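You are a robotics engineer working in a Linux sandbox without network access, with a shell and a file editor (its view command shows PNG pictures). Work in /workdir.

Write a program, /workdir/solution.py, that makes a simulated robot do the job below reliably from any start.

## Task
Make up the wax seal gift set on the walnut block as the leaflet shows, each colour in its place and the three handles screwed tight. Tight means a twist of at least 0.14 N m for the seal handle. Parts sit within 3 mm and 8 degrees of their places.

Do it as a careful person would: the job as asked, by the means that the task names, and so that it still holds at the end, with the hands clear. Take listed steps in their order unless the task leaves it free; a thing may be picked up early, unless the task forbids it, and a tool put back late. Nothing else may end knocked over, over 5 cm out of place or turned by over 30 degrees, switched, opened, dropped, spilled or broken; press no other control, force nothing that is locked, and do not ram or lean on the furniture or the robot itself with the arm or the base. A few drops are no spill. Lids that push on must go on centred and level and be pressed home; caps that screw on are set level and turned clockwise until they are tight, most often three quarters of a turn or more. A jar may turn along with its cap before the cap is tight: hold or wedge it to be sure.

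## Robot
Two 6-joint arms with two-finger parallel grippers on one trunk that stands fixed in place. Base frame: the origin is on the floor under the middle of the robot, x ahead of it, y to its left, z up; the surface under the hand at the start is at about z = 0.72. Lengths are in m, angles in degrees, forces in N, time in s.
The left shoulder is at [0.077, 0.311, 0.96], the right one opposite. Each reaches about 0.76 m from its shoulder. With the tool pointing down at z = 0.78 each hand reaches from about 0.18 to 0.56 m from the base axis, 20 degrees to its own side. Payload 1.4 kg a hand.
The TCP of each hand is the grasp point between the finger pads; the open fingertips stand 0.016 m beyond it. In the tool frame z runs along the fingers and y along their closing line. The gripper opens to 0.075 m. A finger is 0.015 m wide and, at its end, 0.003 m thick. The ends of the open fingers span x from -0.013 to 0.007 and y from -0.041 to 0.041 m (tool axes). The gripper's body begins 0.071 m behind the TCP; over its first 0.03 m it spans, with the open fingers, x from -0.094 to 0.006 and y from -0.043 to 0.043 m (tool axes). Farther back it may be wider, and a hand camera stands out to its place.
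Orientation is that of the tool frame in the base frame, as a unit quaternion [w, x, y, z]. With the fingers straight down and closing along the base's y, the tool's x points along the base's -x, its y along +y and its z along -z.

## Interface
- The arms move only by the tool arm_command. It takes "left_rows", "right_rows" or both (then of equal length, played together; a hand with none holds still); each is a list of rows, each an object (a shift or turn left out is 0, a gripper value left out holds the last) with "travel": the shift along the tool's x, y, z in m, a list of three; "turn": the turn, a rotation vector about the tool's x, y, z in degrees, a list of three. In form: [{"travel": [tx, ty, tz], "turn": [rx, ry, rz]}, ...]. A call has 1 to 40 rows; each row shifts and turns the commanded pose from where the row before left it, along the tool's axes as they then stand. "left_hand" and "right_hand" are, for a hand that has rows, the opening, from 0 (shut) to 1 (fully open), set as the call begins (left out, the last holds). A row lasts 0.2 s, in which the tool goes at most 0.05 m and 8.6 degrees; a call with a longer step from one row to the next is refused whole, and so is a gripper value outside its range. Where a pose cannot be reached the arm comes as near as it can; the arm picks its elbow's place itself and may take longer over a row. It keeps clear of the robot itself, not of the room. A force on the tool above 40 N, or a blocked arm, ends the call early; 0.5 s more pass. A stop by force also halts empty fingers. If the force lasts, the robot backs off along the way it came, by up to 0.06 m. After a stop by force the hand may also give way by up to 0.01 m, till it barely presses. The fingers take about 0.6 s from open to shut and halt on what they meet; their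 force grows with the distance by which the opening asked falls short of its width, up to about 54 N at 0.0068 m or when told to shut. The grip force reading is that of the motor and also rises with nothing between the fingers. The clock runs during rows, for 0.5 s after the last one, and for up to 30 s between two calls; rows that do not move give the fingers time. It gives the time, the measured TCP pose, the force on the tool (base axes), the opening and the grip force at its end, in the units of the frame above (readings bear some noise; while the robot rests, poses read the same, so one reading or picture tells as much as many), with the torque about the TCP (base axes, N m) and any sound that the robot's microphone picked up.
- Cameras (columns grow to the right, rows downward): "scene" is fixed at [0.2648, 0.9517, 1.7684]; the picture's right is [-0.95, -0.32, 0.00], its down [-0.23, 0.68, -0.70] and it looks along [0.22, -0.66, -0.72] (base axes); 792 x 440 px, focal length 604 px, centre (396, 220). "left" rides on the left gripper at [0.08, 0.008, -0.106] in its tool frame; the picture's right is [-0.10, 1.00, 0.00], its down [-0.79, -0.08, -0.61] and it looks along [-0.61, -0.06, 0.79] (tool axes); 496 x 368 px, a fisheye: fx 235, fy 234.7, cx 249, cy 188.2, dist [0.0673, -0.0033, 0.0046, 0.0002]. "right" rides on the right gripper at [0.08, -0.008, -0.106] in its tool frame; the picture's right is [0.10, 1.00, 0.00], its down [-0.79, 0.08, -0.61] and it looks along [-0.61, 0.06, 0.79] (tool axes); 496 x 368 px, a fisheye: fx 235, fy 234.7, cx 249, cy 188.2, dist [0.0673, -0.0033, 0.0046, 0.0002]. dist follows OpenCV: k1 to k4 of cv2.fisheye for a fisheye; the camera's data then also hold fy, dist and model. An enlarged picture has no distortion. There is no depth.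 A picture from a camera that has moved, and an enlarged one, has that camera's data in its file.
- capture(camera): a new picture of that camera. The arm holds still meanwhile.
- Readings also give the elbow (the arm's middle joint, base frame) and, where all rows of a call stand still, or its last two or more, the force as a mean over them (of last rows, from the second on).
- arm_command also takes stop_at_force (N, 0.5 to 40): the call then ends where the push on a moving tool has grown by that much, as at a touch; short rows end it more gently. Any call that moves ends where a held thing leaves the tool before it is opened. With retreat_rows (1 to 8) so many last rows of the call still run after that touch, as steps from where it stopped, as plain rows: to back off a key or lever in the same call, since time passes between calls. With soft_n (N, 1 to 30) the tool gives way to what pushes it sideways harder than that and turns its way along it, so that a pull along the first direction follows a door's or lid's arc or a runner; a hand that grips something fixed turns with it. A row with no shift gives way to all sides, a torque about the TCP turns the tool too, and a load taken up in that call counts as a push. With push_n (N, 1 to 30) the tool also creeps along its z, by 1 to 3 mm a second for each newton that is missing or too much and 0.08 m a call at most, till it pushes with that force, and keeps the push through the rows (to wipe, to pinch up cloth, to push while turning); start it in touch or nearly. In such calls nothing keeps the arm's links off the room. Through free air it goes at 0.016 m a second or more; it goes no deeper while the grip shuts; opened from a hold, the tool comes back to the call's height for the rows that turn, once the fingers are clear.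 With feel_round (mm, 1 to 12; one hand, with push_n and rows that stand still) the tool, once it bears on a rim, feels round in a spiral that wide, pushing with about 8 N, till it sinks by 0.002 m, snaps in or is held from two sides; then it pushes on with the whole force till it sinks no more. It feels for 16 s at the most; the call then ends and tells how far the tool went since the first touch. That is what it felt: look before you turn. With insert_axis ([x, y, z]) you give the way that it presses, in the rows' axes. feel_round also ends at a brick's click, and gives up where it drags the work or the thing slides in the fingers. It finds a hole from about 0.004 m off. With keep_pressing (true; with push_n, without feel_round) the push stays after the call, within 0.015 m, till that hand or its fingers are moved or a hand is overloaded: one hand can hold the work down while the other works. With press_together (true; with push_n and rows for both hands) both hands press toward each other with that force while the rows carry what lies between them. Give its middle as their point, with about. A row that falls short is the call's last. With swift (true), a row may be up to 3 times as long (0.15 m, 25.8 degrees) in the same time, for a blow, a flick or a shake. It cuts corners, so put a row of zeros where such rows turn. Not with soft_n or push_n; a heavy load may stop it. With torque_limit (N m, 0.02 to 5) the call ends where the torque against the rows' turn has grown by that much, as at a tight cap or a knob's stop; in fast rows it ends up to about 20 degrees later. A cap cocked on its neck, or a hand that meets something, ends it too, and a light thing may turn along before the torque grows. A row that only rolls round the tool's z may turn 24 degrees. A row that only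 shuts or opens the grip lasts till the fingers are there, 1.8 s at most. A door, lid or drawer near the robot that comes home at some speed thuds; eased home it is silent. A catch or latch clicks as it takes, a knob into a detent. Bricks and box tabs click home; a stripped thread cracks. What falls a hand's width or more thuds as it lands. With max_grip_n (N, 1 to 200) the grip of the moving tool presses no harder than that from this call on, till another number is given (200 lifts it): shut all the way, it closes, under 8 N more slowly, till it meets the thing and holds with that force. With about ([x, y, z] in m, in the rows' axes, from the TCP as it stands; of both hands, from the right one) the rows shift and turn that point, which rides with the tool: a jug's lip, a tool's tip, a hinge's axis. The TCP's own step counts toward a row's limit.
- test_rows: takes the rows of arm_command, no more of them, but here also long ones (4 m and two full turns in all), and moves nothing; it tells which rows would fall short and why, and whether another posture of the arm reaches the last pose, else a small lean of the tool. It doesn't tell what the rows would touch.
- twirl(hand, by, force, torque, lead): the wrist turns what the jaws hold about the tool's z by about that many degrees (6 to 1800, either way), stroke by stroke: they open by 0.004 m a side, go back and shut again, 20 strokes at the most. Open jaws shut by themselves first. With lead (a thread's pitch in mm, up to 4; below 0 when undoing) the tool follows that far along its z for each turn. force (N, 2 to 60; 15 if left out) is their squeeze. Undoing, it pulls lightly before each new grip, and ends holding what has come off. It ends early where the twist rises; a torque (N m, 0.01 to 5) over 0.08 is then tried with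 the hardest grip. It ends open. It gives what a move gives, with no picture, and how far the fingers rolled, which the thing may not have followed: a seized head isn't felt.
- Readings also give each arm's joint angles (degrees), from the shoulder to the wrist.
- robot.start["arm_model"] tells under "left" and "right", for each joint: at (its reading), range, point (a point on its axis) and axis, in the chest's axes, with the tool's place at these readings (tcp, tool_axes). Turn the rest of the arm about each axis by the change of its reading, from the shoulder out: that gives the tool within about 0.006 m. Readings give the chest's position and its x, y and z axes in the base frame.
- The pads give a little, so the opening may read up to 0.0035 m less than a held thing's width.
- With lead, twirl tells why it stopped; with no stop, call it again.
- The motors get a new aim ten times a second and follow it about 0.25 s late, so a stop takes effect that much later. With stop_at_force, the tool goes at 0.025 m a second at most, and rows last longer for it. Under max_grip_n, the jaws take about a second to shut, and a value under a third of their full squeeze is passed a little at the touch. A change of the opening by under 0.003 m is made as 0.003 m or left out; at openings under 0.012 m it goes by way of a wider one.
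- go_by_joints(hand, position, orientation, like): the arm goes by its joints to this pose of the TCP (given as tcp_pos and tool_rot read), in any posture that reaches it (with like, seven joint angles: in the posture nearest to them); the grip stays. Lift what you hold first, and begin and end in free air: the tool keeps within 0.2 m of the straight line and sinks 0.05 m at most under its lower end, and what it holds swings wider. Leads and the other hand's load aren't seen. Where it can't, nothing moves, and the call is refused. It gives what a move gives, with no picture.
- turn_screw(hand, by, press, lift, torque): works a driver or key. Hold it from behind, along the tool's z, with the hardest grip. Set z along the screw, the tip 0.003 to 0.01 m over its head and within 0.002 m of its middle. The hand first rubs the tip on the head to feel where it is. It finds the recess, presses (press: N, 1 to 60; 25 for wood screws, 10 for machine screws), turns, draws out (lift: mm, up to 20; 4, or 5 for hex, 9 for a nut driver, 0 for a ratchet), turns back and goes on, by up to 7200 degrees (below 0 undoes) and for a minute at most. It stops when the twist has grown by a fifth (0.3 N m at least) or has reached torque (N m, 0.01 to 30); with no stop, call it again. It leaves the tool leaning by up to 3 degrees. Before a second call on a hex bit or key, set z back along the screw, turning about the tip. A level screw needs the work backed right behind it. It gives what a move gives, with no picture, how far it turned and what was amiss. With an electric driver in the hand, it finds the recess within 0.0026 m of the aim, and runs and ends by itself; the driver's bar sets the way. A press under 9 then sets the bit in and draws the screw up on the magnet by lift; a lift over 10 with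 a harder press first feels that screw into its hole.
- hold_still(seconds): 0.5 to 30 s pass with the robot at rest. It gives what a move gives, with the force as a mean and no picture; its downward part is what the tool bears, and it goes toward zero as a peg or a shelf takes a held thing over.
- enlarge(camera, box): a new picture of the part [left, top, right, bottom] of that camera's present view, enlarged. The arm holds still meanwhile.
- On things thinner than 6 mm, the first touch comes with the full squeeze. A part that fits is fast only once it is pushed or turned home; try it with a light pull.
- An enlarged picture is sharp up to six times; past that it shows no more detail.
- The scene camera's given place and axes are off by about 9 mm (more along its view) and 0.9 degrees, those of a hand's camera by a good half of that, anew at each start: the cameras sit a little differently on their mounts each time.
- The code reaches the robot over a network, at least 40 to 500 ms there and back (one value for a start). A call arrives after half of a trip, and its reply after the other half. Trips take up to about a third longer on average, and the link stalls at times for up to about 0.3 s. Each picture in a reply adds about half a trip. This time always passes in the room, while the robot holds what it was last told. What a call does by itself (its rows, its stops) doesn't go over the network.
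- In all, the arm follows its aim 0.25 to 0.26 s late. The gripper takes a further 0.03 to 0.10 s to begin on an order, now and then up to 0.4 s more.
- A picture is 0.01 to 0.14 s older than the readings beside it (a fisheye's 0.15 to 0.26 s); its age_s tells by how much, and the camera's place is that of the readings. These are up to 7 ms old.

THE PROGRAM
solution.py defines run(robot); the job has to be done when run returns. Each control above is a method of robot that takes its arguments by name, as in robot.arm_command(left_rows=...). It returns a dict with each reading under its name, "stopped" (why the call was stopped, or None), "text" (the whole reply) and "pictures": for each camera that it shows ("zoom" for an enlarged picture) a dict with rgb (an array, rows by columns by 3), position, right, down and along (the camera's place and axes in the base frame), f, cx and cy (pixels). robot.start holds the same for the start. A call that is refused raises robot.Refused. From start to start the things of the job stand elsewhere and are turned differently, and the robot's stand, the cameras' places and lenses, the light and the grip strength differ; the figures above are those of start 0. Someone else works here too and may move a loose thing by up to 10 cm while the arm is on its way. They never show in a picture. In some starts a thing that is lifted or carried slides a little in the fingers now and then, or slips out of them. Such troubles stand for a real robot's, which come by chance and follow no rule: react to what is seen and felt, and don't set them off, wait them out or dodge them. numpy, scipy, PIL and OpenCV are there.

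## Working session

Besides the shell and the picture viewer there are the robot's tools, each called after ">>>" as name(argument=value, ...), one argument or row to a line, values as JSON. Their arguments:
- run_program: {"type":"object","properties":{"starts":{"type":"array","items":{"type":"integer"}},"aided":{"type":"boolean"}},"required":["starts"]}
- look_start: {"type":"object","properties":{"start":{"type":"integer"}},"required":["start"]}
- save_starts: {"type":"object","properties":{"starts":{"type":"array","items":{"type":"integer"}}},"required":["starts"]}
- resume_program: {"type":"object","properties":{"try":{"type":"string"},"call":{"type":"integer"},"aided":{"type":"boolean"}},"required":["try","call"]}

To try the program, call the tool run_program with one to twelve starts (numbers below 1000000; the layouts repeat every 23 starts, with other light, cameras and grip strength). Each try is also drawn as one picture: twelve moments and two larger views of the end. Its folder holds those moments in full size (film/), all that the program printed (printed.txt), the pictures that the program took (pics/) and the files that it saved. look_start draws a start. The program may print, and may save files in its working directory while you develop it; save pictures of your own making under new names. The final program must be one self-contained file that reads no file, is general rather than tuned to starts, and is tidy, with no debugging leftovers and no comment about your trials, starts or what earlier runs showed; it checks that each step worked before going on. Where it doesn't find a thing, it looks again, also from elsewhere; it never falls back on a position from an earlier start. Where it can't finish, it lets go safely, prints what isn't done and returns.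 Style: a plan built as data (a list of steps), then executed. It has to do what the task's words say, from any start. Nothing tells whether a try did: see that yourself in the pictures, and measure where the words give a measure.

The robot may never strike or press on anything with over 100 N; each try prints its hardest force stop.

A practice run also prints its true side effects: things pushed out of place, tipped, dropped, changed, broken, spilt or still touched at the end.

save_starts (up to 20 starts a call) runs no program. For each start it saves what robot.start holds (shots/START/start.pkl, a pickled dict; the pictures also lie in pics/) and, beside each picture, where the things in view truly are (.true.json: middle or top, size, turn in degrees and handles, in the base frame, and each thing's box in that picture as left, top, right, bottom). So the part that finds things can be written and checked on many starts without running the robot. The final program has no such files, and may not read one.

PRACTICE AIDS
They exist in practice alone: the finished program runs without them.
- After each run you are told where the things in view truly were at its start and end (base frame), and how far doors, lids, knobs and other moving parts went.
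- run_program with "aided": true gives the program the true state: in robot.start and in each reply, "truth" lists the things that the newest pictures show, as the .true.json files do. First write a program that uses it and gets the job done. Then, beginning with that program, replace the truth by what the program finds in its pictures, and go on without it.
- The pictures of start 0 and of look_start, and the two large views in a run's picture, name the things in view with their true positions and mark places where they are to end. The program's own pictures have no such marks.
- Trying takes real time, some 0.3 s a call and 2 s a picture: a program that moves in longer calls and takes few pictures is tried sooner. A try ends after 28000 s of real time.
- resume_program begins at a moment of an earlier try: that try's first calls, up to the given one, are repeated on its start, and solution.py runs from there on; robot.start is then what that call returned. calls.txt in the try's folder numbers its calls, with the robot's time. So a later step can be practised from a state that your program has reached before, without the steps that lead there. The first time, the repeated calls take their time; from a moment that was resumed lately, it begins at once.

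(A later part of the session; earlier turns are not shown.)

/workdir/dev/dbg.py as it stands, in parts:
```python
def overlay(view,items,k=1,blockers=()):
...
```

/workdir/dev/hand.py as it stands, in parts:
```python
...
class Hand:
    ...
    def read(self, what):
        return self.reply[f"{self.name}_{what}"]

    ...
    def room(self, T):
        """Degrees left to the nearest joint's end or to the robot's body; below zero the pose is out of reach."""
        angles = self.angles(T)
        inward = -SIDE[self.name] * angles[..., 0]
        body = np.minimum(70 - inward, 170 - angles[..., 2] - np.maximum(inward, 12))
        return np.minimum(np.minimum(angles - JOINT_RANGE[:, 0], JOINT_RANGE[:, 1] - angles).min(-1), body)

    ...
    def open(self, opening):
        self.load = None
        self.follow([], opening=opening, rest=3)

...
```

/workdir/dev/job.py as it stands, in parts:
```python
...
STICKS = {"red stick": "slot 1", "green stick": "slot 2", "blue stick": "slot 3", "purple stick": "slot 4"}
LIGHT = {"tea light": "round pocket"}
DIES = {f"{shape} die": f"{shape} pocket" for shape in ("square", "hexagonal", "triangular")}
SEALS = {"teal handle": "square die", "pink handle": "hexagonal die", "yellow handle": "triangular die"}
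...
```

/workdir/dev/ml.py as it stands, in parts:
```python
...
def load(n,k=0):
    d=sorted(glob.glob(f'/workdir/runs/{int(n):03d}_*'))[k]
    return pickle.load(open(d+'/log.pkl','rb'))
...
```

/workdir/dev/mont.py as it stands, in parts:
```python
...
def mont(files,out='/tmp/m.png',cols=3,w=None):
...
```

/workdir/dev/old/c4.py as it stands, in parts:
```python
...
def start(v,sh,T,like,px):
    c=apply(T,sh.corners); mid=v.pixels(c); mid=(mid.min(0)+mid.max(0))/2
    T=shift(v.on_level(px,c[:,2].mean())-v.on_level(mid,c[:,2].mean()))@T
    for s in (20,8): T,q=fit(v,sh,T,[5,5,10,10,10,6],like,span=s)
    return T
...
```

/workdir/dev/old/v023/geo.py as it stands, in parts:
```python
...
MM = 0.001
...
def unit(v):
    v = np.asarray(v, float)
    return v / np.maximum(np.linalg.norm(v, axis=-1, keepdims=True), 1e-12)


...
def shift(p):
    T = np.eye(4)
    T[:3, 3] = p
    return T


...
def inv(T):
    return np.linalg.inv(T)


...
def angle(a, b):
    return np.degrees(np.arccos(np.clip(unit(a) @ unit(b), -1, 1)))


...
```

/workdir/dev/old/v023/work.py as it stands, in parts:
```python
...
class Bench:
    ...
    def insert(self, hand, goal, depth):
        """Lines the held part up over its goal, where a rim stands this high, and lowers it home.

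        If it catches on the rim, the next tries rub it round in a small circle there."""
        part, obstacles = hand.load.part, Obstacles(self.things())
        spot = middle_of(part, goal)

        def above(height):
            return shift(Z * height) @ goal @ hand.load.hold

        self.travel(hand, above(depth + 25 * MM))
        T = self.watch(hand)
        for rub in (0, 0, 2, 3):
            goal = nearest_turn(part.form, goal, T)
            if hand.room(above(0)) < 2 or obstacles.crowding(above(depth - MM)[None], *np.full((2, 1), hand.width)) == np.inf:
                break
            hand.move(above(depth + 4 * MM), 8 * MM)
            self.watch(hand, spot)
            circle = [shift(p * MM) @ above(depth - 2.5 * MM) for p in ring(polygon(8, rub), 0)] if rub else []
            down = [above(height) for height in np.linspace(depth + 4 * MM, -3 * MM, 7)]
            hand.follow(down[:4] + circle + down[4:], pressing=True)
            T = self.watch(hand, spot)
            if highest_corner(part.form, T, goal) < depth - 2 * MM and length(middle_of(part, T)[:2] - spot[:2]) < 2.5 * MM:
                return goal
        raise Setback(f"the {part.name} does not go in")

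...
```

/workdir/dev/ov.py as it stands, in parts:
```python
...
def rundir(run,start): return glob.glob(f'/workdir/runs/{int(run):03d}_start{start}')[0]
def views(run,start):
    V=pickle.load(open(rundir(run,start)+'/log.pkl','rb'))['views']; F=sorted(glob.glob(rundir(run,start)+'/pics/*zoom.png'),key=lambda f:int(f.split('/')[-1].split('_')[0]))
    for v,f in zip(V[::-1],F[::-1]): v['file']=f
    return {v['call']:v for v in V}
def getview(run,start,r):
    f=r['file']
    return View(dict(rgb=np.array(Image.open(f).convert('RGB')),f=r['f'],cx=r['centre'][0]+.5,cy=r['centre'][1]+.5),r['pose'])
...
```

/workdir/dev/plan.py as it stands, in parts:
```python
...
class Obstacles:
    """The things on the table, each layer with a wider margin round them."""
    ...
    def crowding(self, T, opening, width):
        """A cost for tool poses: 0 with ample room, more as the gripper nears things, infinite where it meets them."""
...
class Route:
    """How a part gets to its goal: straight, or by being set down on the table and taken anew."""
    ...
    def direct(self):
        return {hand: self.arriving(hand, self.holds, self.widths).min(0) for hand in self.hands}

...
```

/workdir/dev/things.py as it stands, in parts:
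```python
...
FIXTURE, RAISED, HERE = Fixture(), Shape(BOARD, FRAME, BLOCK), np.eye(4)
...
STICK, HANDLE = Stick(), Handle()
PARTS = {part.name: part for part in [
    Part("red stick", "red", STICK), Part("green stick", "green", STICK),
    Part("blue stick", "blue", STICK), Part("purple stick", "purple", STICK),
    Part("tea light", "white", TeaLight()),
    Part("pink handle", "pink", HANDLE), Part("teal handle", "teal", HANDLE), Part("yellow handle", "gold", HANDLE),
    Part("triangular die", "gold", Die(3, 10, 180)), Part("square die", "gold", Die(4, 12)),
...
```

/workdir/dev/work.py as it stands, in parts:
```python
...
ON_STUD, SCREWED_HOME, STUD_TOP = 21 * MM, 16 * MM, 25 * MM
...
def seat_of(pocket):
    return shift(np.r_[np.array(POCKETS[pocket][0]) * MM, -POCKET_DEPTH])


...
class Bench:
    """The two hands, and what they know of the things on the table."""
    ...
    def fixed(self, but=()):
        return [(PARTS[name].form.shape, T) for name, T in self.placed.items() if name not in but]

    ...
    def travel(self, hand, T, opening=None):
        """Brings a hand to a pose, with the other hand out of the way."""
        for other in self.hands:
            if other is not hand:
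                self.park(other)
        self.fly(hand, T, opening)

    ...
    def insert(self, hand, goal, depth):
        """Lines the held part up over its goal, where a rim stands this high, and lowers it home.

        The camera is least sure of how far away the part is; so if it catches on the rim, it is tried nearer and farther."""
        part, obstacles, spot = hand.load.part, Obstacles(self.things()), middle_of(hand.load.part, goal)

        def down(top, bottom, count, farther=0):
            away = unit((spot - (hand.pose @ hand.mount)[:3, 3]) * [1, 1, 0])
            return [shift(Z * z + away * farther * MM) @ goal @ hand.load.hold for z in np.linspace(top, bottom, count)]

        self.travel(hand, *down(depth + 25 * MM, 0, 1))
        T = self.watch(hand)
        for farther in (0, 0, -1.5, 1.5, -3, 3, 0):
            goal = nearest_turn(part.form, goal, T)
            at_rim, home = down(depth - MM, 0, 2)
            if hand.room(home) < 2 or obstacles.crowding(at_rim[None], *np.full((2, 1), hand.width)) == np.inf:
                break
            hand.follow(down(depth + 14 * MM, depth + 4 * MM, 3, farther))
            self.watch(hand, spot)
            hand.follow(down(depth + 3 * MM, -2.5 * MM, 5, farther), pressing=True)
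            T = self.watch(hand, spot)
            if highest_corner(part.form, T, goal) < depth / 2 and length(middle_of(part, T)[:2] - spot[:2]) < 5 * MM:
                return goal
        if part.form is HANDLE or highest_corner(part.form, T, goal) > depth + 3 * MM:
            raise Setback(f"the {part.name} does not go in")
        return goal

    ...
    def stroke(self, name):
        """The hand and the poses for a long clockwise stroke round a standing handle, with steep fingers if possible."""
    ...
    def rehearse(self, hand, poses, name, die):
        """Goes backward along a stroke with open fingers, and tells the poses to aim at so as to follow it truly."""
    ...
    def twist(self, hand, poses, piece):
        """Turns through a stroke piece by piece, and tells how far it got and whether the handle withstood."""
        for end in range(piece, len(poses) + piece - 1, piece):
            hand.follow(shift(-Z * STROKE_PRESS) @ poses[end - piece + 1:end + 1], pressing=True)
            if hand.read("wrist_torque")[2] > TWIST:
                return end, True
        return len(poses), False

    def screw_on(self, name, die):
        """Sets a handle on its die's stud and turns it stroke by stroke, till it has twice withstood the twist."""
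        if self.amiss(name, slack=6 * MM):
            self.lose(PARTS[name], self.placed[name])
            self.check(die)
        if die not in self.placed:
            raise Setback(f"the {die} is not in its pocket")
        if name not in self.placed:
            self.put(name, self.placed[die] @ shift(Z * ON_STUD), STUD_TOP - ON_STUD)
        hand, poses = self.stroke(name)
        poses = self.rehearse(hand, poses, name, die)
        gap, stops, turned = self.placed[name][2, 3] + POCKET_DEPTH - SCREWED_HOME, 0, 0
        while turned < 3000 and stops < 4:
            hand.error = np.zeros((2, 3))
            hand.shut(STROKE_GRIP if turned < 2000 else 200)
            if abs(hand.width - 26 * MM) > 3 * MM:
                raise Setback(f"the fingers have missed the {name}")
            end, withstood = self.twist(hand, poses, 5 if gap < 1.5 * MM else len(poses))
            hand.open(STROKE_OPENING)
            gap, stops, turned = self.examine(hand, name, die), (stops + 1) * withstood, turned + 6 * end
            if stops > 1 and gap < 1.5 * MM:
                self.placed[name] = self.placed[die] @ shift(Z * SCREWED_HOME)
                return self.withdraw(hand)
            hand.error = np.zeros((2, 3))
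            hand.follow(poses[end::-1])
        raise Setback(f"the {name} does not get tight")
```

```bash
cd /workdir/dev; python3 - <<'E'
def sub(f,a,b):
    s=open(f).read(); assert s.count(a)==1,(f,a); open(f,'w').write(s.replace(a,b))
sub('work.py','5 if gap < 1.5 * MM else len(poses)','5 if gap < 1.5 * MM or stops else len(poses)')
sub('work.py','''        def down(top, bottom, count, farther=0):
            away = unit((spot - (hand.pose @ hand.mount)[:3, 3]) * [1, 1, 0])
            return [shift(Z * z + away * farther * MM) @ goal @ hand.load.hold for z in np.linspace(top, bottom, count)]

        self.travel(hand, *down(depth + 25 * MM, 0, 1))
''','''        def above(height, farther=0):
            away = unit((spot - (hand.pose @ hand.mount)[:3, 3]) * [1, 1, 0])
            return shift(Z * height + away * farther * MM) @ goal @ hand.load.hold

        self.travel(hand, above(depth + 25 * MM))
''')
sub('work.py','''            at_rim, home = down(depth - MM, 0, 2)
            if hand.room(home) < 2 or obstacles.crowding(at_rim[None], *np.full((2, 1), hand.width)) == np.inf:''','''            if hand.room(above(0)) < 2 or obstacles.crowding(above(depth - MM)[None], *np.full((2, 1), hand.width)) == np.inf:''')
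sub('work.py','down(depth + 14 * MM, depth + 4 * MM, 3, farther)','[above(depth + mm * MM, farther) for mm in (14, 9, 4)]')
sub('work.py','down(depth + 3 * MM, -2.5 * MM, 5, farther)','[above(z, farther) for z in np.linspace(depth + 3 * MM, -2.5 * MM, 5)]')
E
cat > c55.py <<'E'
from lib import *
import pickle,glob
class R:
    Refused=KeyError
    def __init__(s): s.start=pickle.load(open('/workdir/shots/0/start.pkl','rb'))
b=Bench(R())
for x in (.515,.565):
  for y in (-.075,.025,.125):
    for h in b.hands: h.base=inv(shift([x,y,.748]))
    b.placed={n:seat_of(p) for n,p in {**STICKS,**LIGHT,**DIES}.items()}
    out=[]
    for n,d in SEALS.items():
        b.placed[n]=b.placed[d]@shift(Z*ON_STUD)
        h,P=b.stroke(n); out.append('%s %d lean %.0f'%(h.name,6*(len(P)-1),angle(P[0][:3,2],-Z)))
        r=Route(HANDLE,b.placed[n],b.hands,Obstacles(b.fixed([n])))
        out[-1]+=' direct '+str([round(float((v+r.hold_costs).min()),1) for v in r.direct.values()])
    print(x,y,' | '.join(out))
b.travel=lambda *a:None; b.examine=lambda *a:0; h.follow=lambda P,**k:print(len(P),end=' ')
print(b.rehearse(h,P,n,d).shape, b.twist(h,P,5), b.twist(h,P,len(P)))
E
OMP_NUM_THREADS=1 python3 c55.py 2>&1 | tail -12; python3 build.py limit=5; mkdir -p old/v024; cp geo.py vis.py things.py hand.py see.py plan.py work.py job.py tr.py old/v024
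```

```text
0.515 -0.075 right 150 lean 25 direct [0.8, 0.0] | right 150 lean 10 direct [8.0, 0.0] | right 144 lean 10 direct [0.8, 0.0]
0.515 0.025 right 132 lean 40 direct [0.0, 0.0] | right 144 lean 35 direct [0.3, 0.0] | right 144 lean 15 direct [0.0, 0.0]
0.515 0.125 left 144 lean 30 direct [0.0, 0.4] | left 132 lean 40 direct [0.0, 0.0] | left 150 lean 10 direct [0.0, 0.5]
0.565 -0.075 right 120 lean 40 direct [1.1, 0.0] | right 132 lean 35 direct [10.0, 0.0] | right 150 lean 10 direct [0.8, 0.0]
0.565 0.025 right 90 lean 40 direct [0.0, 0.0] | right 114 lean 40 direct [0.7, 0.0] | right 138 lean 40 direct [0.0, 0.0]
0.565 0.125 left 114 lean 40 direct [0.0, 0.5] | left 90 lean 40 direct [0.0, 0.0] | left 144 lean 20 direct [0.0, 0.4]
48 60 60 5 5 5 5 4 24 (25, 4, 4) (25, False) (25, False)
```

>>> run_program(
  starts=[0,1,2,3,4,6,9,10],
  aided=true,
)

```text
start 0: the program ran to its end; ended at 576 s after 252 calls; force stops 4, the hardest at 40 N; side effects: none; picture: runs/024_start0/film.png
truly, at the start (base frame, m): square seal die middle [0.613, -0.254, 0.741], turned 72.0 degrees; hexagonal seal die middle [0.413, -0.155, 0.741], turned 159.0 degrees; triangular seal die middle [0.627, -0.07, 0.741], turned -99.0 degrees; sealing wax stick middle [0.577, 0.241, 0.736], turned 92.0 degrees; sealing wax stick middle [0.608, 0.33, 0.736], turned 32.0 degrees; sealing wax stick middle [0.516, 0.423, 0.726], turned -143.0 degrees; sealing wax stick middle [0.456, 0.225, 0.736], turned -112.0 degrees; tea light middle [0.399, 0.154, 0.737], turned -70.0 degrees; seal handle middle [0.459, -0.295, 0.741], turned -10.0 degrees; seal handle middle [0.646, -0.311, 0.736], turned 4.0 degrees; seal handle middle [0.503, -0.213, 0.743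], turned -177.0 degrees; walnut gift block middle [0.515, 0.025, 0.738], turned -90.0 degrees; seal set kit board middle [0.515, 0.025, 0.732], turned -90.0 degrees
truly, at the end (base frame, m): square seal die middle [0.552, -0.015, 0.753], turned 90.0 degrees; hexagonal seal die middle [0.551, -0.075, 0.753], turned 90.0 degrees; triangular seal die middle [0.488, -0.016, 0.753], turned -90.0 degrees; sealing wax stick middle [0.516, 0.13, 0.748], turned 90.0 degrees; sealing wax stick middle [0.516, 0.101, 0.748], turned 90.0 degrees; sealing wax stick middle [0.516, 0.071, 0.748], turned -90.0 degrees; sealing wax stick middle [0.516, 0.04, 0.748], turned -90.0 degrees; tea light middle [0.479, -0.074, 0.749], turned -63.0 degrees; seal handle middle [0.552, -0.015, 0.8], turned 170.0 degrees; seal handle middle [0.646, -0.31, 0.736], turned 59.0 degrees; seal handle middle [0.497, -0.2, 0.741], turned 104.0 degrees; walnut gift block middle [0.515, 0.025, 0.738], turned -90.0 degrees; seal set kit board middle [0.515, 0.025, 0.732], turned -90.0 degrees; round stamp middle [0.46, -0.67, 0.736], turned -90.0 degrees; folded blue t-shirt middle [0.29, -0.747, 0.751], turned -89.0 degrees; seal set leaflet middle [0.858, 0.26, 0.853], turned -92.0 degrees
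Setback on the way to the hexagonal die in the hexagonal pocket: the fingers have missed the hexagonal die
Setback on the way to the teal handle tight on the square die: the teal handle does not show on its die
Setback on the way to the teal handle tight on the square die: the left arm was stopped: stopped in row 5 (left hand): the force on the tool passed its limit at 40 N (the readings are from after the stop); the commanded pose is now the measured one
dev limit on setbacks

start 1: the program ran to its end; ended at 1264 s after 570 calls; force stops 0; side effects: none; picture: runs/024_start1/film.png
truly, at the start (base frame, m): square seal die middle [0.631, -0.363, 0.732], turned 136.0 degrees; hexagonal seal die middle [0.61, -0.279, 0.741], turned 50.0 degrees; triangular seal die middle [0.489, -0.151, 0.741], turned 179.0 degrees; sealing wax stick middle [0.498, 0.31, 0.736], turned -87.0 degrees; sealing wax stick middle [0.562, 0.378, 0.736], turned -173.0 degrees; sealing wax stick middle [0.442, 0.223, 0.736], turned -170.0 degrees; sealing wax stick middle [0.378, 0.399, 0.727], turned -4.0 degrees; tea light middle [0.546, 0.237, 0.737], turned 45.0 degrees; seal handle middle [0.389, -0.137, 0.738], turned 148.0 degrees; seal handle middle [0.377, -0.281, 0.734], turned -155.0 degrees; seal handle middle [0.499, -0.348, 0.738], turned -130.0 degrees; folded blue t-shirt middle [0.29, -0.747, 0.751], turned -89.0 degrees; round stamp middle [0.46, -0.67, 0.736], turned -90.0 degrees; walnut gift block middle [0.515, 0.025, 0.738], turned -90.0 degrees; seal set kit board middle [0.515, 0.025, 0.732], turned -90.0 degrees; folded blue t-shirt middle [0.294, -0.754, 0.73], turned -91.0 degrees
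truly, at the end (base frame, m): square seal die middle [0.552, -0.014, 0.753], turned 177.0 degrees; hexagonal seal die middle [0.552, -0.074, 0.753], turned 25.0 degrees; triangular seal die middle [0.489, -0.014, 0.753], turned -92.0 degrees; sealing wax stick middle [0.517, 0.131, 0.748], turned -90.0 degrees; sealing wax stick middle [0.517, 0.102, 0.748], turned 90.0 degrees; sealing wax stick middle [0.516, 0.071, 0.748], turned -90.0 degrees; sealing wax stick middle [0.517, 0.042, 0.748], turned -90.0 degrees; tea light middle [0.481, -0.072, 0.749], turned -18.0 degrees; seal handle middle [0.552, -0.014, 0.795], turned -127.0 degrees; seal handle middle [0.552, -0.074, 0.795], turned -117.0 degrees; seal handle middle [0.484, -0.014, 0.795], turned -107.0 degrees; round stamp middle [0.46, -0.67, 0.736], turned -90.0 degrees; folded blue t-shirt middle [0.29, -0.747, 0.751], turned -89.0 degrees; folded blue t-shirt middle [0.294, -0.754, 0.73], turned -91.0 degrees
Setback on the way to the yellow handle tight on the triangular die: the yellow handle does not go in

start 2: the program ran to its end; ended at 1690 s after 693 calls; force stops 0; side effects: none; picture: runs/024_start2/film.png
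truly, at the start (base frame, m): square seal die middle [0.562, -0.317, 0.732], turned 47.0 degrees; hexagonal seal die middle [0.378, 0.039, 0.732], turned 120.0 degrees; triangular seal die middle [0.404, -0.108, 0.741], turned -34.0 degrees; sealing wax stick middle [0.571, 0.436, 0.736], turned -179.0 degrees; sealing wax stick middle [0.522, 0.311, 0.736], turned -4.0 degrees; sealing wax stick middle [0.633, 0.368, 0.736], turned 178.0 degrees; sealing wax stick middle [0.595, 0.267, 0.736], turned 59.0 degrees; tea light middle [0.453, 0.321, 0.737], turned 14.0 degrees; seal handle middle [0.662, -0.19, 0.735], turned 126.0 degrees; seal handle middle [0.648, -0.296, 0.738], turned -75.0 degrees; seal handle middle [0.441, -0.217, 0.741], turned -113.0 degrees; folded blue t-shirt middle [0.29, -0.697, 0.751], turned -89.0 degrees; round stamp middle [0.46, -0.62, 0.736], turned -90.0 degrees; folded blue t-shirt middle [0.294, -0.704, 0.73], turned -91.0 degrees
truly, at the end (base frame, m): square seal die middle [0.548, 0.035, 0.756], turned 86.0 degrees; hexagonal seal die middle [0.552, -0.025, 0.753], turned 30.0 degrees; triangular seal die middle [0.489, 0.035, 0.753], turned -90.0 degrees; sealing wax stick middle [0.516, 0.18, 0.748], turned 90.0 degrees; sealing wax stick middle [0.516, 0.151, 0.748], turned -90.0 degrees; sealing wax stick middle [0.516, 0.12, 0.748], turned 90.0 degrees; sealing wax stick middle [0.515, 0.09, 0.748], turned 89.0 degrees; tea light middle [0.48, -0.023, 0.749], turned -142.0 degrees; seal handle middle [0.506, 0.038, 0.773], turned -112.0 degrees; seal handle middle [0.648, -0.295, 0.738], turned -70.0 degrees; seal handle middle [0.441, -0.217, 0.741], turned -113.0 degrees; seal set kit board middle [0.515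, 0.075, 0.732], turned -90.0 degrees; walnut gift block middle [0.515, 0.075, 0.738], turned -90.0 degrees; round stamp middle [0.46, -0.62, 0.736], turned -90.0 degrees
truly, parts that move: embossing roller carrier plate slides from 0 (shut) to 250 (open) mm: 0 at the start, 0 to 0 on the way, 0 at the end
Setback on the way to the blue stick in slot 3: the fingers have missed the blue stick
Setback on the way to the teal handle tight on the square die: the fingers have missed the teal handle
Setback on the way to the teal handle tight on the square die: not in place: square die
Setback on the way to the square die in the square pocket: there is no way to grip the square die
Setback on the way to the square die in the square pocket: there is no way to grip the square die
dev limit on setbacks

start 3: the program ran to its end; ended at 1353 s after 484 calls; force stops 0; side effects: none; picture: runs/024_start3/film.png
truly, at the start (base frame, m): square seal die middle [0.618, -0.188, 0.741], turned -130.0 degrees; hexagonal seal die middle [0.601, -0.094, 0.741], turned 22.0 degrees; triangular seal die middle [0.368, -0.106, 0.727], turned 95.0 degrees; sealing wax stick middle [0.469, 0.367, 0.736], turned -108.0 degrees; sealing wax stick middle [0.43, 0.508, 0.734], turned -180.0 degrees; sealing wax stick middle [0.384, 0.171, 0.726], turned 4.0 degrees; sealing wax stick middle [0.583, 0.437, 0.736], turned -166.0 degrees; tea light middle [0.561, 0.337, 0.737], turned 34.0 degrees; seal handle middle [0.394, -0.239, 0.739], turned -143.0 degrees; seal handle middle [0.48, -0.11, 0.741], turned -91.0 degrees; seal handle middle [0.66, 0.041, 0.734], turned -43.0 degrees; round stamp middle [0.46, -0.57, 0.736], turned -90.0 degrees; folded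 blue t-shirt middle [0.29, -0.647, 0.751], turned -89.0 degrees; folded blue t-shirt middle [0.294, -0.654, 0.73], turned -91.0 degrees; walnut gift block middle [0.515, 0.125, 0.738], turned -90.0 degrees; seal set kit board middle [0.515, 0.125, 0.732], turned -90.0 degrees
truly, at the end (base frame, m): square seal die middle [0.256, 0.141, 0.732], turned -81.0 degrees; hexagonal seal die middle [0.552, 0.026, 0.753], turned 31.0 degrees; triangular seal die middle [0.49, 0.086, 0.753], turned -90.0 degrees; sealing wax stick middle [0.516, 0.231, 0.748], turned -90.0 degrees; sealing wax stick middle [0.517, 0.201, 0.748], turned 90.0 degrees; sealing wax stick middle [0.516, 0.171, 0.748], turned 90.0 degrees; sealing wax stick middle [0.516, 0.141, 0.748], turned 90.0 degrees; tea light middle [0.48, 0.027, 0.749], turned -29.0 degrees; seal handle middle [0.263, 0.096, 0.733], turned 9.0 degrees; seal handle middle [0.48, -0.11, 0.741], turned -91.0 degrees; seal handle middle [0.66, 0.041, 0.734], turned -43.0 degrees; walnut gift block middle [0.516, 0.126, 0.738], turned -90.0 degrees; seal set kit board middle [0.515, 0.125, 0.732], turned -90.0 degrees; folded blue t-shirt middle [0.29, -0.647, 0.751], turned -89.0 degrees; round stamp middle [0.46, -0.57, 0.736], turned -90.0 degrees; folded blue t-shirt middle [0.294, -0.654, 0.73], turned -91.0 degrees
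Setback on the way to the teal handle tight on the square die: the teal handle does not show on its die
Setback on the way to the teal handle tight on the square die: the teal handle does not show on its die
Setback on the way to the teal handle tight on the square die: the teal handle does not show on its die
Setback on the way to the teal handle tight on the square die: the teal handle does not show on its die
Setback on the way to the teal handle tight on the square die: not in place: square die
dev limit on setbacks

start 4: the program ran to its end; ended at 1867 s after 747 calls; force stops 0; side effects: none; picture: runs/024_start4/film.png
truly, at the start (base frame, m): square seal die middle [0.482, -0.426, 0.741], turned 67.0 degrees; hexagonal seal die middle [0.446, -0.282, 0.741], turned 125.0 degrees; triangular seal die middle [0.377, -0.157, 0.732], turned 87.0 degrees; sealing wax stick middle [0.371, 0.113, 0.726], turned -5.0 degrees; sealing wax stick middle [0.49, 0.132, 0.736], turned 83.0 degrees; sealing wax stick middle [0.627, 0.231, 0.736], turned -16.0 degrees; sealing wax stick middle [0.427, 0.31, 0.727], turned 95.0 degrees; tea light middle [0.531, 0.318, 0.728], turned -30.0 degrees; seal handle middle [0.663, -0.263, 0.732], turned 16.0 degrees; seal handle middle [0.289, -0.133, 0.732], turned 43.0 degrees; seal handle middle [0.54, -0.317, 0.747], turned -76.0 degrees; walnut gift block middle [0.515, -0.075, 0.738], turned -90.0 degrees; seal set kit board middle [0.515, -0.075, 0.732], turned -90.0 degrees; embossing roller carrier plate middle [0.66, 0.715, 0.865], slid to 0.0 (shut 0.0, open 0.25)
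truly, at the end (base frame, m): square seal die middle [0.552, -0.114, 0.753], turned 87.0 degrees; hexagonal seal die middle [0.552, -0.174, 0.753], turned -155.0 degrees; triangular seal die middle [0.482, -0.11, 0.753], turned 28.0 degrees; sealing wax stick middle [0.517, 0.031, 0.748], turned 90.0 degrees; sealing wax stick middle [0.516, 0.0, 0.748], turned 90.0 degrees; sealing wax stick middle [0.517, -0.03, 0.748], turned -90.0 degrees; sealing wax stick middle [0.516, -0.06, 0.748], turned 90.0 degrees; tea light middle [0.48, -0.172, 0.749], turned -40.0 degrees; seal handle middle [0.552, -0.114, 0.795], turned 129.0 degrees; seal handle middle [0.552, -0.174, 0.795], turned -68.0 degrees; seal handle middle [0.484, -0.114, 0.795], turned 30.0 degrees; round stamp middle [0.46, -0.77, 0.736], turned -90.0 degrees; folded blue t-shirt middle [0.29, -0.847, 0.751], turned -89.0 degrees
truly, parts that move: embossing roller carrier plate slides from 0 (shut) to 250 (open) mm: 0 at the start, 0 to 0 on the way, 0 at the end
Setback on the way to the red stick in slot 1: the red stick does not come to lie handily
Setback on the way to the red stick in slot 1: the red stick does not come to lie handily

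start 6: the program ran to its end; ended at 814 s after 336 calls; force stops 0; side effects: none; picture: runs/024_start6/film.png
truly, at the start (base frame, m): square seal die middle [0.513, -0.353, 0.739], turned -141.0 degrees; hexagonal seal die middle [0.596, -0.356, 0.738], turned -116.0 degrees; triangular seal die middle [0.656, -0.207, 0.727], turned -77.0 degrees; sealing wax stick middle [0.625, 0.2, 0.736], turned 172.0 degrees; sealing wax stick middle [0.506, 0.247, 0.736], turned 10.0 degrees; sealing wax stick middle [0.379, 0.382, 0.727], turned 161.0 degrees; sealing wax stick middle [0.563, 0.359, 0.736], turned -124.0 degrees; tea light middle [0.58, 0.215, 0.737], turned 88.0 degrees; seal handle middle [0.394, -0.238, 0.739], turned -115.0 degrees; seal handle middle [0.507, -0.274, 0.741], turned 15.0 degrees; seal handle middle [0.537, -0.174, 0.745], turned -159.0 degrees; folded blue t-shirt middle [0.29, -0.747, 0.751], turned -89.0 degrees; round stamp middle [0.46, -0.67, 0.736], turned -90.0 degrees; folded blue t-shirt middle [0.294, -0.754, 0.73], turned -91.0 degrees; embossing roller carrier plate middle [0.66, 0.815, 0.865], slid to 0.0 (shut 0.0, open 0.25)
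truly, at the end (base frame, m): square seal die middle [0.551, -0.015, 0.754], turned 0.0 degrees; hexagonal seal die middle [0.552, -0.074, 0.753], turned 30.0 degrees; triangular seal die middle [0.49, -0.015, 0.753], turned -90.0 degrees; sealing wax stick middle [0.516, 0.13, 0.748], turned -90.0 degrees; sealing wax stick middle [0.515, 0.1, 0.748], turned 90.0 degrees; sealing wax stick middle [0.516, 0.07, 0.748], turned 90.0 degrees; sealing wax stick middle [0.517, 0.04, 0.748], turned -90.0 degrees; tea light middle [0.48, -0.072, 0.749], turned 61.0 degrees; seal handle middle [0.549, -0.015, 0.8], turned 178.0 degrees; seal handle middle [0.508, -0.274, 0.741], turned 15.0 degrees; seal handle middle [0.537, -0.173, 0.745], turned -169.0 degrees; walnut gift block middle [0.516, 0.025, 0.738], turned -90.0 degrees; seal set kit board middle [0.515, 0.025, 0.732], turned -90.0 degrees; seal set leaflet middle [0.842, 0.238, 0.853], turned -101.0 degrees; forme leaflet middle [0.921, -0.235, 0.853], turned 90.0 degrees
truly, parts that move: embossing roller carrier plate slides from 0 (shut) to 250 (open) mm: 0 at the start, 0 to 0 on the way, 0 at the end
Setback on the way to the triangular die in the triangular pocket: the fingers have missed the triangular die
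Setback on the way to the teal handle tight on the square die: the teal handle has slipped
Setback on the way to the teal handle tight on the square die: the teal handle does not show on its die
Setback on the way to the teal handle tight on the square die: the teal handle does not show on its die
dev limit on setbacks

start 9: the program ran to its end; ended at 1014 s after 413 calls; force stops 0; side effects: none; picture: runs/024_start9/film.png
truly, at the start (base frame, m): square seal die middle [0.613, -0.263, 0.741], turned 133.0 degrees; hexagonal seal die middle [0.428, -0.148, 0.741], turned -24.0 degrees; triangular seal die middle [0.371, 0.122, 0.732], turned 66.0 degrees; sealing wax stick middle [0.53, 0.33, 0.736], turned -92.0 degrees; sealing wax stick middle [0.382, 0.199, 0.734], turned 32.0 degrees; sealing wax stick middle [0.375, 0.401, 0.726], turned 40.0 degrees; sealing wax stick middle [0.467, 0.392, 0.736], turned 145.0 degrees; tea light middle [0.56, 0.375, 0.737], turned -84.0 degrees; seal handle middle [0.503, -0.245, 0.743], turned -175.0 degrees; seal handle middle [0.488, -0.156, 0.741], turned -23.0 degrees; seal handle middle [0.737, -0.053, 0.732], turned 7.0 degrees; walnut gift block middle [0.515, 0.025, 0.738], turned -90.0 degrees; seal set kit board middle [0.515, 0.025, 0.732], turned -90.0 degrees; folded blue t-shirt middle [0.29, -0.747, 0.751], turned -89.0 degrees; round stamp middle [0.46, -0.67, 0.736], turned -90.0 degrees; folded blue t-shirt middle [0.294, -0.754, 0.73], turned -91.0 degrees
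truly, at the end (base frame, m): square seal die middle [0.552, -0.015, 0.753], turned 87.0 degrees; hexagonal seal die middle [0.552, -0.076, 0.753], turned -90.0 degrees; triangular seal die middle [0.481, -0.02, 0.753], turned 150.0 degrees; sealing wax stick middle [0.516, 0.13, 0.748], turned -90.0 degrees; sealing wax stick middle [0.516, 0.1, 0.748], turned 90.0 degrees; sealing wax stick middle [0.517, 0.07, 0.748], turned 90.0 degrees; sealing wax stick middle [0.517, 0.04, 0.748], turned 90.0 degrees; tea light middle [0.48, -0.073, 0.749], turned -118.0 degrees; seal handle middle [0.552, -0.015, 0.795], turned -98.0 degrees; seal handle middle [0.552, -0.076, 0.8], turned -9.0 degrees; seal handle middle [0.737, -0.053, 0.732], turned 7.0 degrees; walnut gift block middle [0.516, 0.025, 0.738], turned -90.0 degrees; seal set kit board middle [0.515, 0.025, 0.732], turned -90.0 degrees
Setback on the way to the pink handle tight on the hexagonal die: the fingers have missed the pink handle
Setback on the way to the pink handle tight on the hexagonal die: the pink handle does not show on its die
Setback on the way to the pink handle tight on the hexagonal die: the pink handle does not show on its die
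Setback on the way to the pink handle tight on the hexagonal die: the pink handle does not show on its die
Setback on the way to the pink handle tight on the hexagonal die: the pink handle does not show on its die
dev limit on setbacks

start 10: the program ran to its end; ended at 917 s after 356 calls; force stops 0; side effects: none; picture: runs/024_start10/film.png
truly, at the start (base frame, m): square seal die middle [0.397, -0.039, 0.741], turned 130.0 degrees; hexagonal seal die middle [0.378, -0.215, 0.732], turned 137.0 degrees; triangular seal die middle [0.447, -0.245, 0.741], turned -139.0 degrees; sealing wax stick middle [0.465, 0.415, 0.736], turned -85.0 degrees; sealing wax stick middle [0.494, 0.328, 0.736], turned -104.0 degrees; sealing wax stick middle [0.381, 0.345, 0.734], turned 67.0 degrees; sealing wax stick middle [0.375, 0.219, 0.734], turned -105.0 degrees; tea light middle [0.507, 0.493, 0.737], turned -117.0 degrees; seal handle middle [0.588, -0.309, 0.732], turned 123.0 degrees; seal handle middle [0.714, -0.033, 0.732], turned -99.0 degrees; seal handle middle [0.387, 0.081, 0.736], turned 143.0 degrees; folded blue t-shirt middle [0.29, -0.647, 0.751], turned -89.0 degrees; folded blue t-shirt middle [0.294, -0.654, 0.73], turned -91.0 degrees; round stamp middle [0.46, -0.57, 0.736], turned -90.0 degrees; walnut gift block middle [0.515, 0.125, 0.738], turned -90.0 degrees; seal set kit board middle [0.515, 0.125, 0.732], turned -90.0 degrees
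truly, at the end (base frame, m): square seal die middle [0.552, 0.085, 0.753], turned 177.0 degrees; hexagonal seal die middle [0.552, 0.025, 0.753], turned 90.0 degrees; triangular seal die middle [0.482, 0.08, 0.753], turned 150.0 degrees; sealing wax stick middle [0.516, 0.23, 0.748], turned -90.0 degrees; sealing wax stick middle [0.515, 0.2, 0.748], turned -90.0 degrees; sealing wax stick middle [0.517, 0.17, 0.748], turned 90.0 degrees; sealing wax stick middle [0.517, 0.14, 0.748], turned -90.0 degrees; tea light middle [0.48, 0.027, 0.749], turned 178.0 degrees; seal handle middle [0.552, 0.085, 0.795], turned 170.0 degrees; seal handle middle [0.777, -0.07, 0.732], turned 138.0 degrees; seal handle middle [0.387, 0.081, 0.736], turned 143.0 degrees; walnut gift block middle [0.516, 0.125, 0.738], turned -90.0 degrees; seal set kit board middle [0.515, 0.125, 0.732], turned -90.0 degrees; forme leaflet middle [0.921, -0.135, 0.853], turned 90.0 degrees
Setback on the way to the teal handle tight on the square die: the teal handle has slipped
Setback on the way to the pink handle tight on the hexagonal die: the left arm was stopped: stopped in row 1 (left hand): the held thing left the tool; the commanded pose is now the measured one
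Setback on the way to the pink handle tight on the hexagonal die: there is no way to grip the pink handle
Setback on the way to the pink handle tight on the hexagonal die: the fingers have missed the pink handle
Setback on the way to the pink handle tight on the hexagonal die: the fingers have missed the pink handle
dev limit on setbacks
```

```bash
cd /workdir/runs; for s in 0 6 3; do echo == $s; sed -n '/ stroke /,$p' 024_start$s/trace.txt | grep -vE "   see|anchor|RECOVER" | cut -c1-150 | head -22; done
```

```text
== 0
239  541  stroke left 126 lean40
242  554    loc q0.10 shown0.00 [-1.4 -0.4  0.5] [ 4.4 -2.1 -3.5]
242  554    fit square die q0.04 at [ 36.1 -40.1  -4.7] t0.8 moved [-0.  -0.8  0.1] [-0.1 -0.1  2.1] TRUE[ 1  0 -3] t0
242  554    fit teal handle q0.03 at [ 35.8 -40.   15.9] t1.8 moved [-1.  -0.7 -0.2] [-0.5  0.7 -0.3] TRUE[ 2 -1 -1] t0
242  554 SETBACK the teal handle does not show on its die
244  558   ! left F [-1.3  0.4 -2.8] stopped in row 4 (left hand): the force on the tool passed its limit at 40 N (the readings are from after the sto
244  558 SETBACK the left arm was stopped: stopped in row 4 (left hand): the force on the tool passed its limit at 40 N (the readings are from after t
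244  558 STEP 12 the teal handle tight on the square die cpu 135
246  563    loc q0.44 shown0.45 [-0.1 -0.3 -0.1] [-1.7  1.8 -3.3]
246  563    fit teal handle q0.76 at [ 37.4 -40.7  11.8] t0.3 moved [ 0.3 -0.1  0.3] [ 1.3 -0.9 -2.4] TRUE[0 1 3] t0
246  563  sits teal handle True 1.6
246  563  stroke left 126 lean40
248  568    loc q0.42 shown0.40 [ 0.3 -0.5  0.1] [-8.7  2.5  0.8]
248  568    fit square die q0.74 at [ 36.1 -39.4  -6.1] t0.9 moved [-0.9 -0.1  0.3] [0.1 0.8 0.7] TRUE[ 1 -1 -1] t0
248  568    fit teal handle q0.73 at [ 36.1 -39.1  14.6] t2.3 moved [ 3.1 -0.7 -1.2] [-0.5 -2.  -0.4] TRUE[1 1 0] t0
248  568   gap 4.7 err [-8.7  2.5  0.8] F [4.5, -2.9, 0.1] M [0.02, 0.03, 0.01]
249  571   ! left F [-1.9  0.9  0.6] stopped in row 5 (left hand): the force on the tool passed its limit at 40 N (the readings are from after the sto
249  571 SETBACK the left arm was stopped: stopped in row 5 (left hand): the force on the tool passed its limit at 40 N (the readings are from after t
251  575   ! left F [ 3.4 -0.7 -1.1] stopped in row 4 (left hand): the force on the tool passed its limit at 40 N (the readings are from after the sto
251  575 SETBACK the left arm was stopped: stopped in row 4 (left hand): the force on the tool passed its limit at 40 N (the readings are from after t
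251  575 STEP 12 the teal handle tight on the square die cpu 137
252  576   ! left F [ 4.4 -0.6  0.4] stopped in row 1 (left hand): the force on the tool passed its limit at 40 N (the readings are from after the sto
== 6
304  751  stroke right 138 lean35
306  758    loc q0.40 shown0.31 [ 0.9 -1.   0.2] [-2.3 -3.1 -2.1]
306  758    fit square die q0.75 at [ 35.9 -39.8  -6. ] t1.9 moved [-0.8 -1.7  0.1] [-0.5  0.4  0.8] TRUE[ 2  1 -2] t0
306  758    fit teal handle q0.77 at [ 35.5 -39.6  13.9] t2.3 moved [ 2.3  3.4 -0.2] [ 2.5 -1.7 -1.1] TRUE[0 2 1] t0
306  758   gap 3.9 err [-2.3 -3.1 -2.1] F [-2.8, -2.3, 0.0] M [0.02, 0.0, 0.0]
307  760   ! right F [-1.4 -1.3  0.4]  right hand out of reach, approached as far as the arm can: row 5 (row 5: the arm can't take that pose from this
308  760    loc q0.46 shown0.30 [ 0.1 -0.1  0.2] [-1.7  1.   0.2]
308  760    fit square die q0.73 at [ 35.9 -39.8  -6.1] t1.8 moved [-0.6 -1.7  0.2] [-0.5  0.3  0.7] TRUE[ 1  1 -1] t0
308  760    fit teal handle q0.73 at [ 35.5 -39.7  14.2] t2.1 moved [2.1 3.1 0.7] [ 2.3 -1.5  0.4] TRUE[1 2 0] t0
308  760   gap 4.3 err [-4.  -2.1 -1.9] F [-1.4, -1.3, 0.4] M [-0.04, -0.05, -0.02]
309  762   ! right F [-1.9 -2.   1.3]  right hand out of reach, approached as far as the arm can: row 2 (row 2: the arm can't take that pose from this
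310  762    loc q0.42 shown0.30 [-0.1  0.1  0.1] [-1.3 -0.8 -0.3]
310  762    fit square die q0.73 at [ 35.9 -39.7  -6. ] t1.9 moved [-0.8 -1.8  0.2] [-0.5  0.4  0.8] TRUE[ 2  1 -1] t0
310  762    fit teal handle q0.72 at [ 35.4 -39.6  14.3] t2.1 moved [2.2 3.3 1. ] [ 2.3 -1.6  0.1] TRUE[1 2 0] t0
310  762   gap 4.4 err [-5.2 -2.9 -2.2] F [-1.9, -2.0, 1.3] M [-0.01, -0.01, 0.04]
312  767    loc q0.16 shown0.00 [-0.9 -2.6  0.2] [-3.3 -2.7  9.4]
312  767    fit square die q0.14 at [ 36.  -39.9  -3.6] t2.4 moved [-0.2 -2.4  1.5] [-0.6  0.1  3.2] TRUE[ 1  0 -3] t3
312  767    fit teal handle q0.15 at [ 35.3 -39.8  13.4] t4.3 moved [-2.7  5.6 -0.8] [ 3.8  1.8 -3.4] TRUE[-3 -2  1] t3
312  767 SETBACK the teal handle does not show on its die
314  771   ! right F [-14.4  -5.4  -4.8]  
314  771 STEP 12 the teal handle tight on the square die cpu 254
316  776    loc q0.38 shown0.58 [-0.3 -0.4 -0.2] [-3.4 -0.3 -0.7]
== 3
277  750  stroke left 144 lean40
280  763    loc q0.43 shown0.38 [ 0.7 -0.4  0.5] [-4.2  1.  -0.1]
280  763    fit square die q0.73 at [ 36.  -39.2  -6.1] t0.9 moved [-0.9 -0.4  0.4] [-0.1  0.9  0.7] TRUE[ 1  0 -1] t0
280  763    fit teal handle q0.78 at [ 35.8 -38.9  14.6] t2.4 moved [ 3.1 -0.3  0.4] [-0.2 -2.  -0.3] TRUE[2 1 0] t0
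280  763   gap 4.7 err [-4.2  1.  -0.1] F [-3.4, 0.8, 1.0] M [0.03, 0.03, 0.04]
282  767    loc q0.41 shown0.39 [-0.2  0.1  0.1] [ 0.9  2.2 -1. ]
282  767    fit square die q0.82 at [ 36.1 -39.4  -6.5] t1.0 moved [-1.  -0.1  0.2] [0.  0.8 0.3] TRUE[ 1  0 -1] t0
282  767    fit teal handle q0.80 at [ 36.1 -39.   14.2] t1.9 moved [ 2.8 -0.6 -0.4] [-0.4 -1.8 -0.1] TRUE[1 1 0] t0
282  767   gap 4.7 err [-3.3  3.1 -1.2] F [-0.7, 0.7, 0.1] M [0.03, 0.02, -0.01]
284  772    loc q0.48 shown0.30 [-0.1  0.1 -0.2] [ 0.3 -1.4  0.7]
284  772    fit square die q0.74 at [ 35.8 -39.6  -6.3] t1.4 moved [-0.5 -1.4  0.4] [-0.5  0.5  0.5] TRUE[ 1  1 -1] t0
284  772    fit teal handle q0.72 at [ 35.3 -39.4  14.4] t1.6 moved [ 1.6  2.5 -0. ] [ 1.6 -1.   0.1] TRUE[1 1 0] t0
284  772   gap 4.7 err [-2.9  1.8 -0.5] F [-0.2, 0.5, 0.4] M [0.01, 0.0, -0.03]
286  777    loc q0.14 shown0.00 [ 0.7 -1.4 -1.9] [ 3.3 -0.4 -0.3]
286  777    fit square die q0.20 at [ 35.9 -40.   -9.5] t3.8 moved [-3.7  0.7 -3.1] [ 0.1  0.8 -2.7] TRUE[1 0 2] t0
286  777    fit teal handle q0.20 at [ 36.2 -38.7   5.6] t11.5 moved [-7.3 -4.2 -0. ] [-2.7  4.7 -6.3] TRUE[ 3 -7 10] t0
286  777 SETBACK the teal handle does not show on its die
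288  783 STEP 12 the teal handle tight on the square die cpu 183
290  788    loc q0.43 shown0.46 [ 0.4 -0.7  0.2] [-3.9 -1.5 -1.8]
290  788    fit teal handle q0.70 at [ 36.9 -40.2  12.8] t0.7 moved [ 0.4 -0.5 -0.2] [ 0.5 -0.5 -1.2] TRUE[0 1 2] t0
290  788  sits teal handle True 1.0
290  788  stroke left 144 lean40
```

```bash
cd /workdir/dev; cat > mo.py <<'E'
"""mo.py RUN start:call ... [cols= w=] raw pictures (o: with overlay)"""
import sys; from ov import *
A=dict(a.split('=') for a in sys.argv[2:] if '=' in a); ims=[]
for a in sys.argv[2:]:
    if '=' in a: continue
    s,c=a.split(':'); o=c.endswith('o'); c=c.rstrip('o')
    if c.startswith('f'):
        f=sorted(glob.glob(rundir(sys.argv[1],s)+'/film/*.png'))[int(c[1:])]; im=Image.open(f).convert('RGB'); c=f.split('/')[-1]
    else:
        r=views(sys.argv[1],s)[int(c)]; v=getview(sys.argv[1],s,r)
        im=Image.fromarray(overlay(v,[(FIXTURE,HERE,(0,255,255))]*('loc' in r)+[(PARTS[n].form.shape,T,(255,0,255)) for n,T,q in r['items']]) if o else v.rgb)
    ImageDraw.Draw(im).text((3,15),'%s:%s'%(s,c),fill=(255,255,0)); ims.append(np.array(im))
mont(ims,cols=int(A.get('cols',3)),w=int(A['w']) if 'w' in A else None)
E
python3 mo.py 24 0:242 0:248 6:310 6:312o 3:284 3:286o cols=3; cd ../runs; grep -h "out of reach" 024_start6/trace.txt | head -2 | cut -c1-400;  python3 - <<'E'
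import pickle,numpy as np
np.set_printoptions(precision=0,suppress=True,linewidth=200)
for s,cs in ((0,(242,246,248)),(6,(306,308,310,312)),(3,(280,282,284,286))):
    V={v['call']:v for v in pickle.load(open(f'/workdir/runs/024_start{s}/log.pkl','rb'))['views']}
    for c in cs: print(s,c,V[c]['hand'],np.array(V[c]['joints']),V[c]['reading'][:3,3]*1000,V[c]['bias'])
E
```

```text
307  760   ! right F [-1.4 -1.3  0.4]  right hand out of reach, approached as far as the arm can: row 5 (row 5: the arm can't take that pose from this posture; short by 0.009 m and 1.0 degrees)
309  762   ! right F [-1.9 -2.   1.3]  right hand out of reach, approached as far as the arm can: row 2 (row 2: the arm can't take that pose from this posture; short by 0.003 m and 0.0 degrees)
0 242 left [ 24.  69.   0.  26.  66.  55. -69.] [558.   8. 862.] [-0.  1. -1.  4. -3. -1.]
0 246 left [34. 49.  0. 51. 51. 92. -2.] [520.  -3. 922.] [-0.  1. -1.  4. -3. -1.]
0 248 left [ 24.  68.   0.  28.  66.  55. -69.] [557.   8. 864.] [-0.  1. -1.  4. -3. -1.]
6 306 right [ 40.  69.   0.  24.  72. 124.  72.] [527.  13. 865.] [-0.  0.  0.  3.  0. -0.]
6 308 right [ 38.  74.   0.  22.  70. 124.  70.] [545.   1. 839.] [-0.  0.  0.  3.  0. -0.]
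6 310 right [ 37.  76.   0.  19.  71. 124.  70.] [548.   0. 833.] [-0.  0.  0.  3.  0. -0.]
6 312 right [ 25.  78.   0.  16.  71.  58. -64.] [554. -11. 822.] [-0.  0.  0.  3.  0. -0.]
3 280 left [ 12.  62.   0.  42.  70.  52. -75.] [552. 124. 853.] [ 0. -0. -1. -3. -1. -0.]
3 282 left [ 15.  68.   0.  38.  66.  52. -72.] [559.  93. 819.] [ 0. -0. -1. -3. -1. -0.]
3 284 left [23. 44.  0. 87. 12. 88. -2.] [552.  88. 812.] [ 0. -0. -1. -3. -1. -0.]
3 286 left [ 31.  72.   0.  31.  72. 129.  75.] [551.  86. 818.] [ 0. -0. -1. -3. -1. -0.]
```

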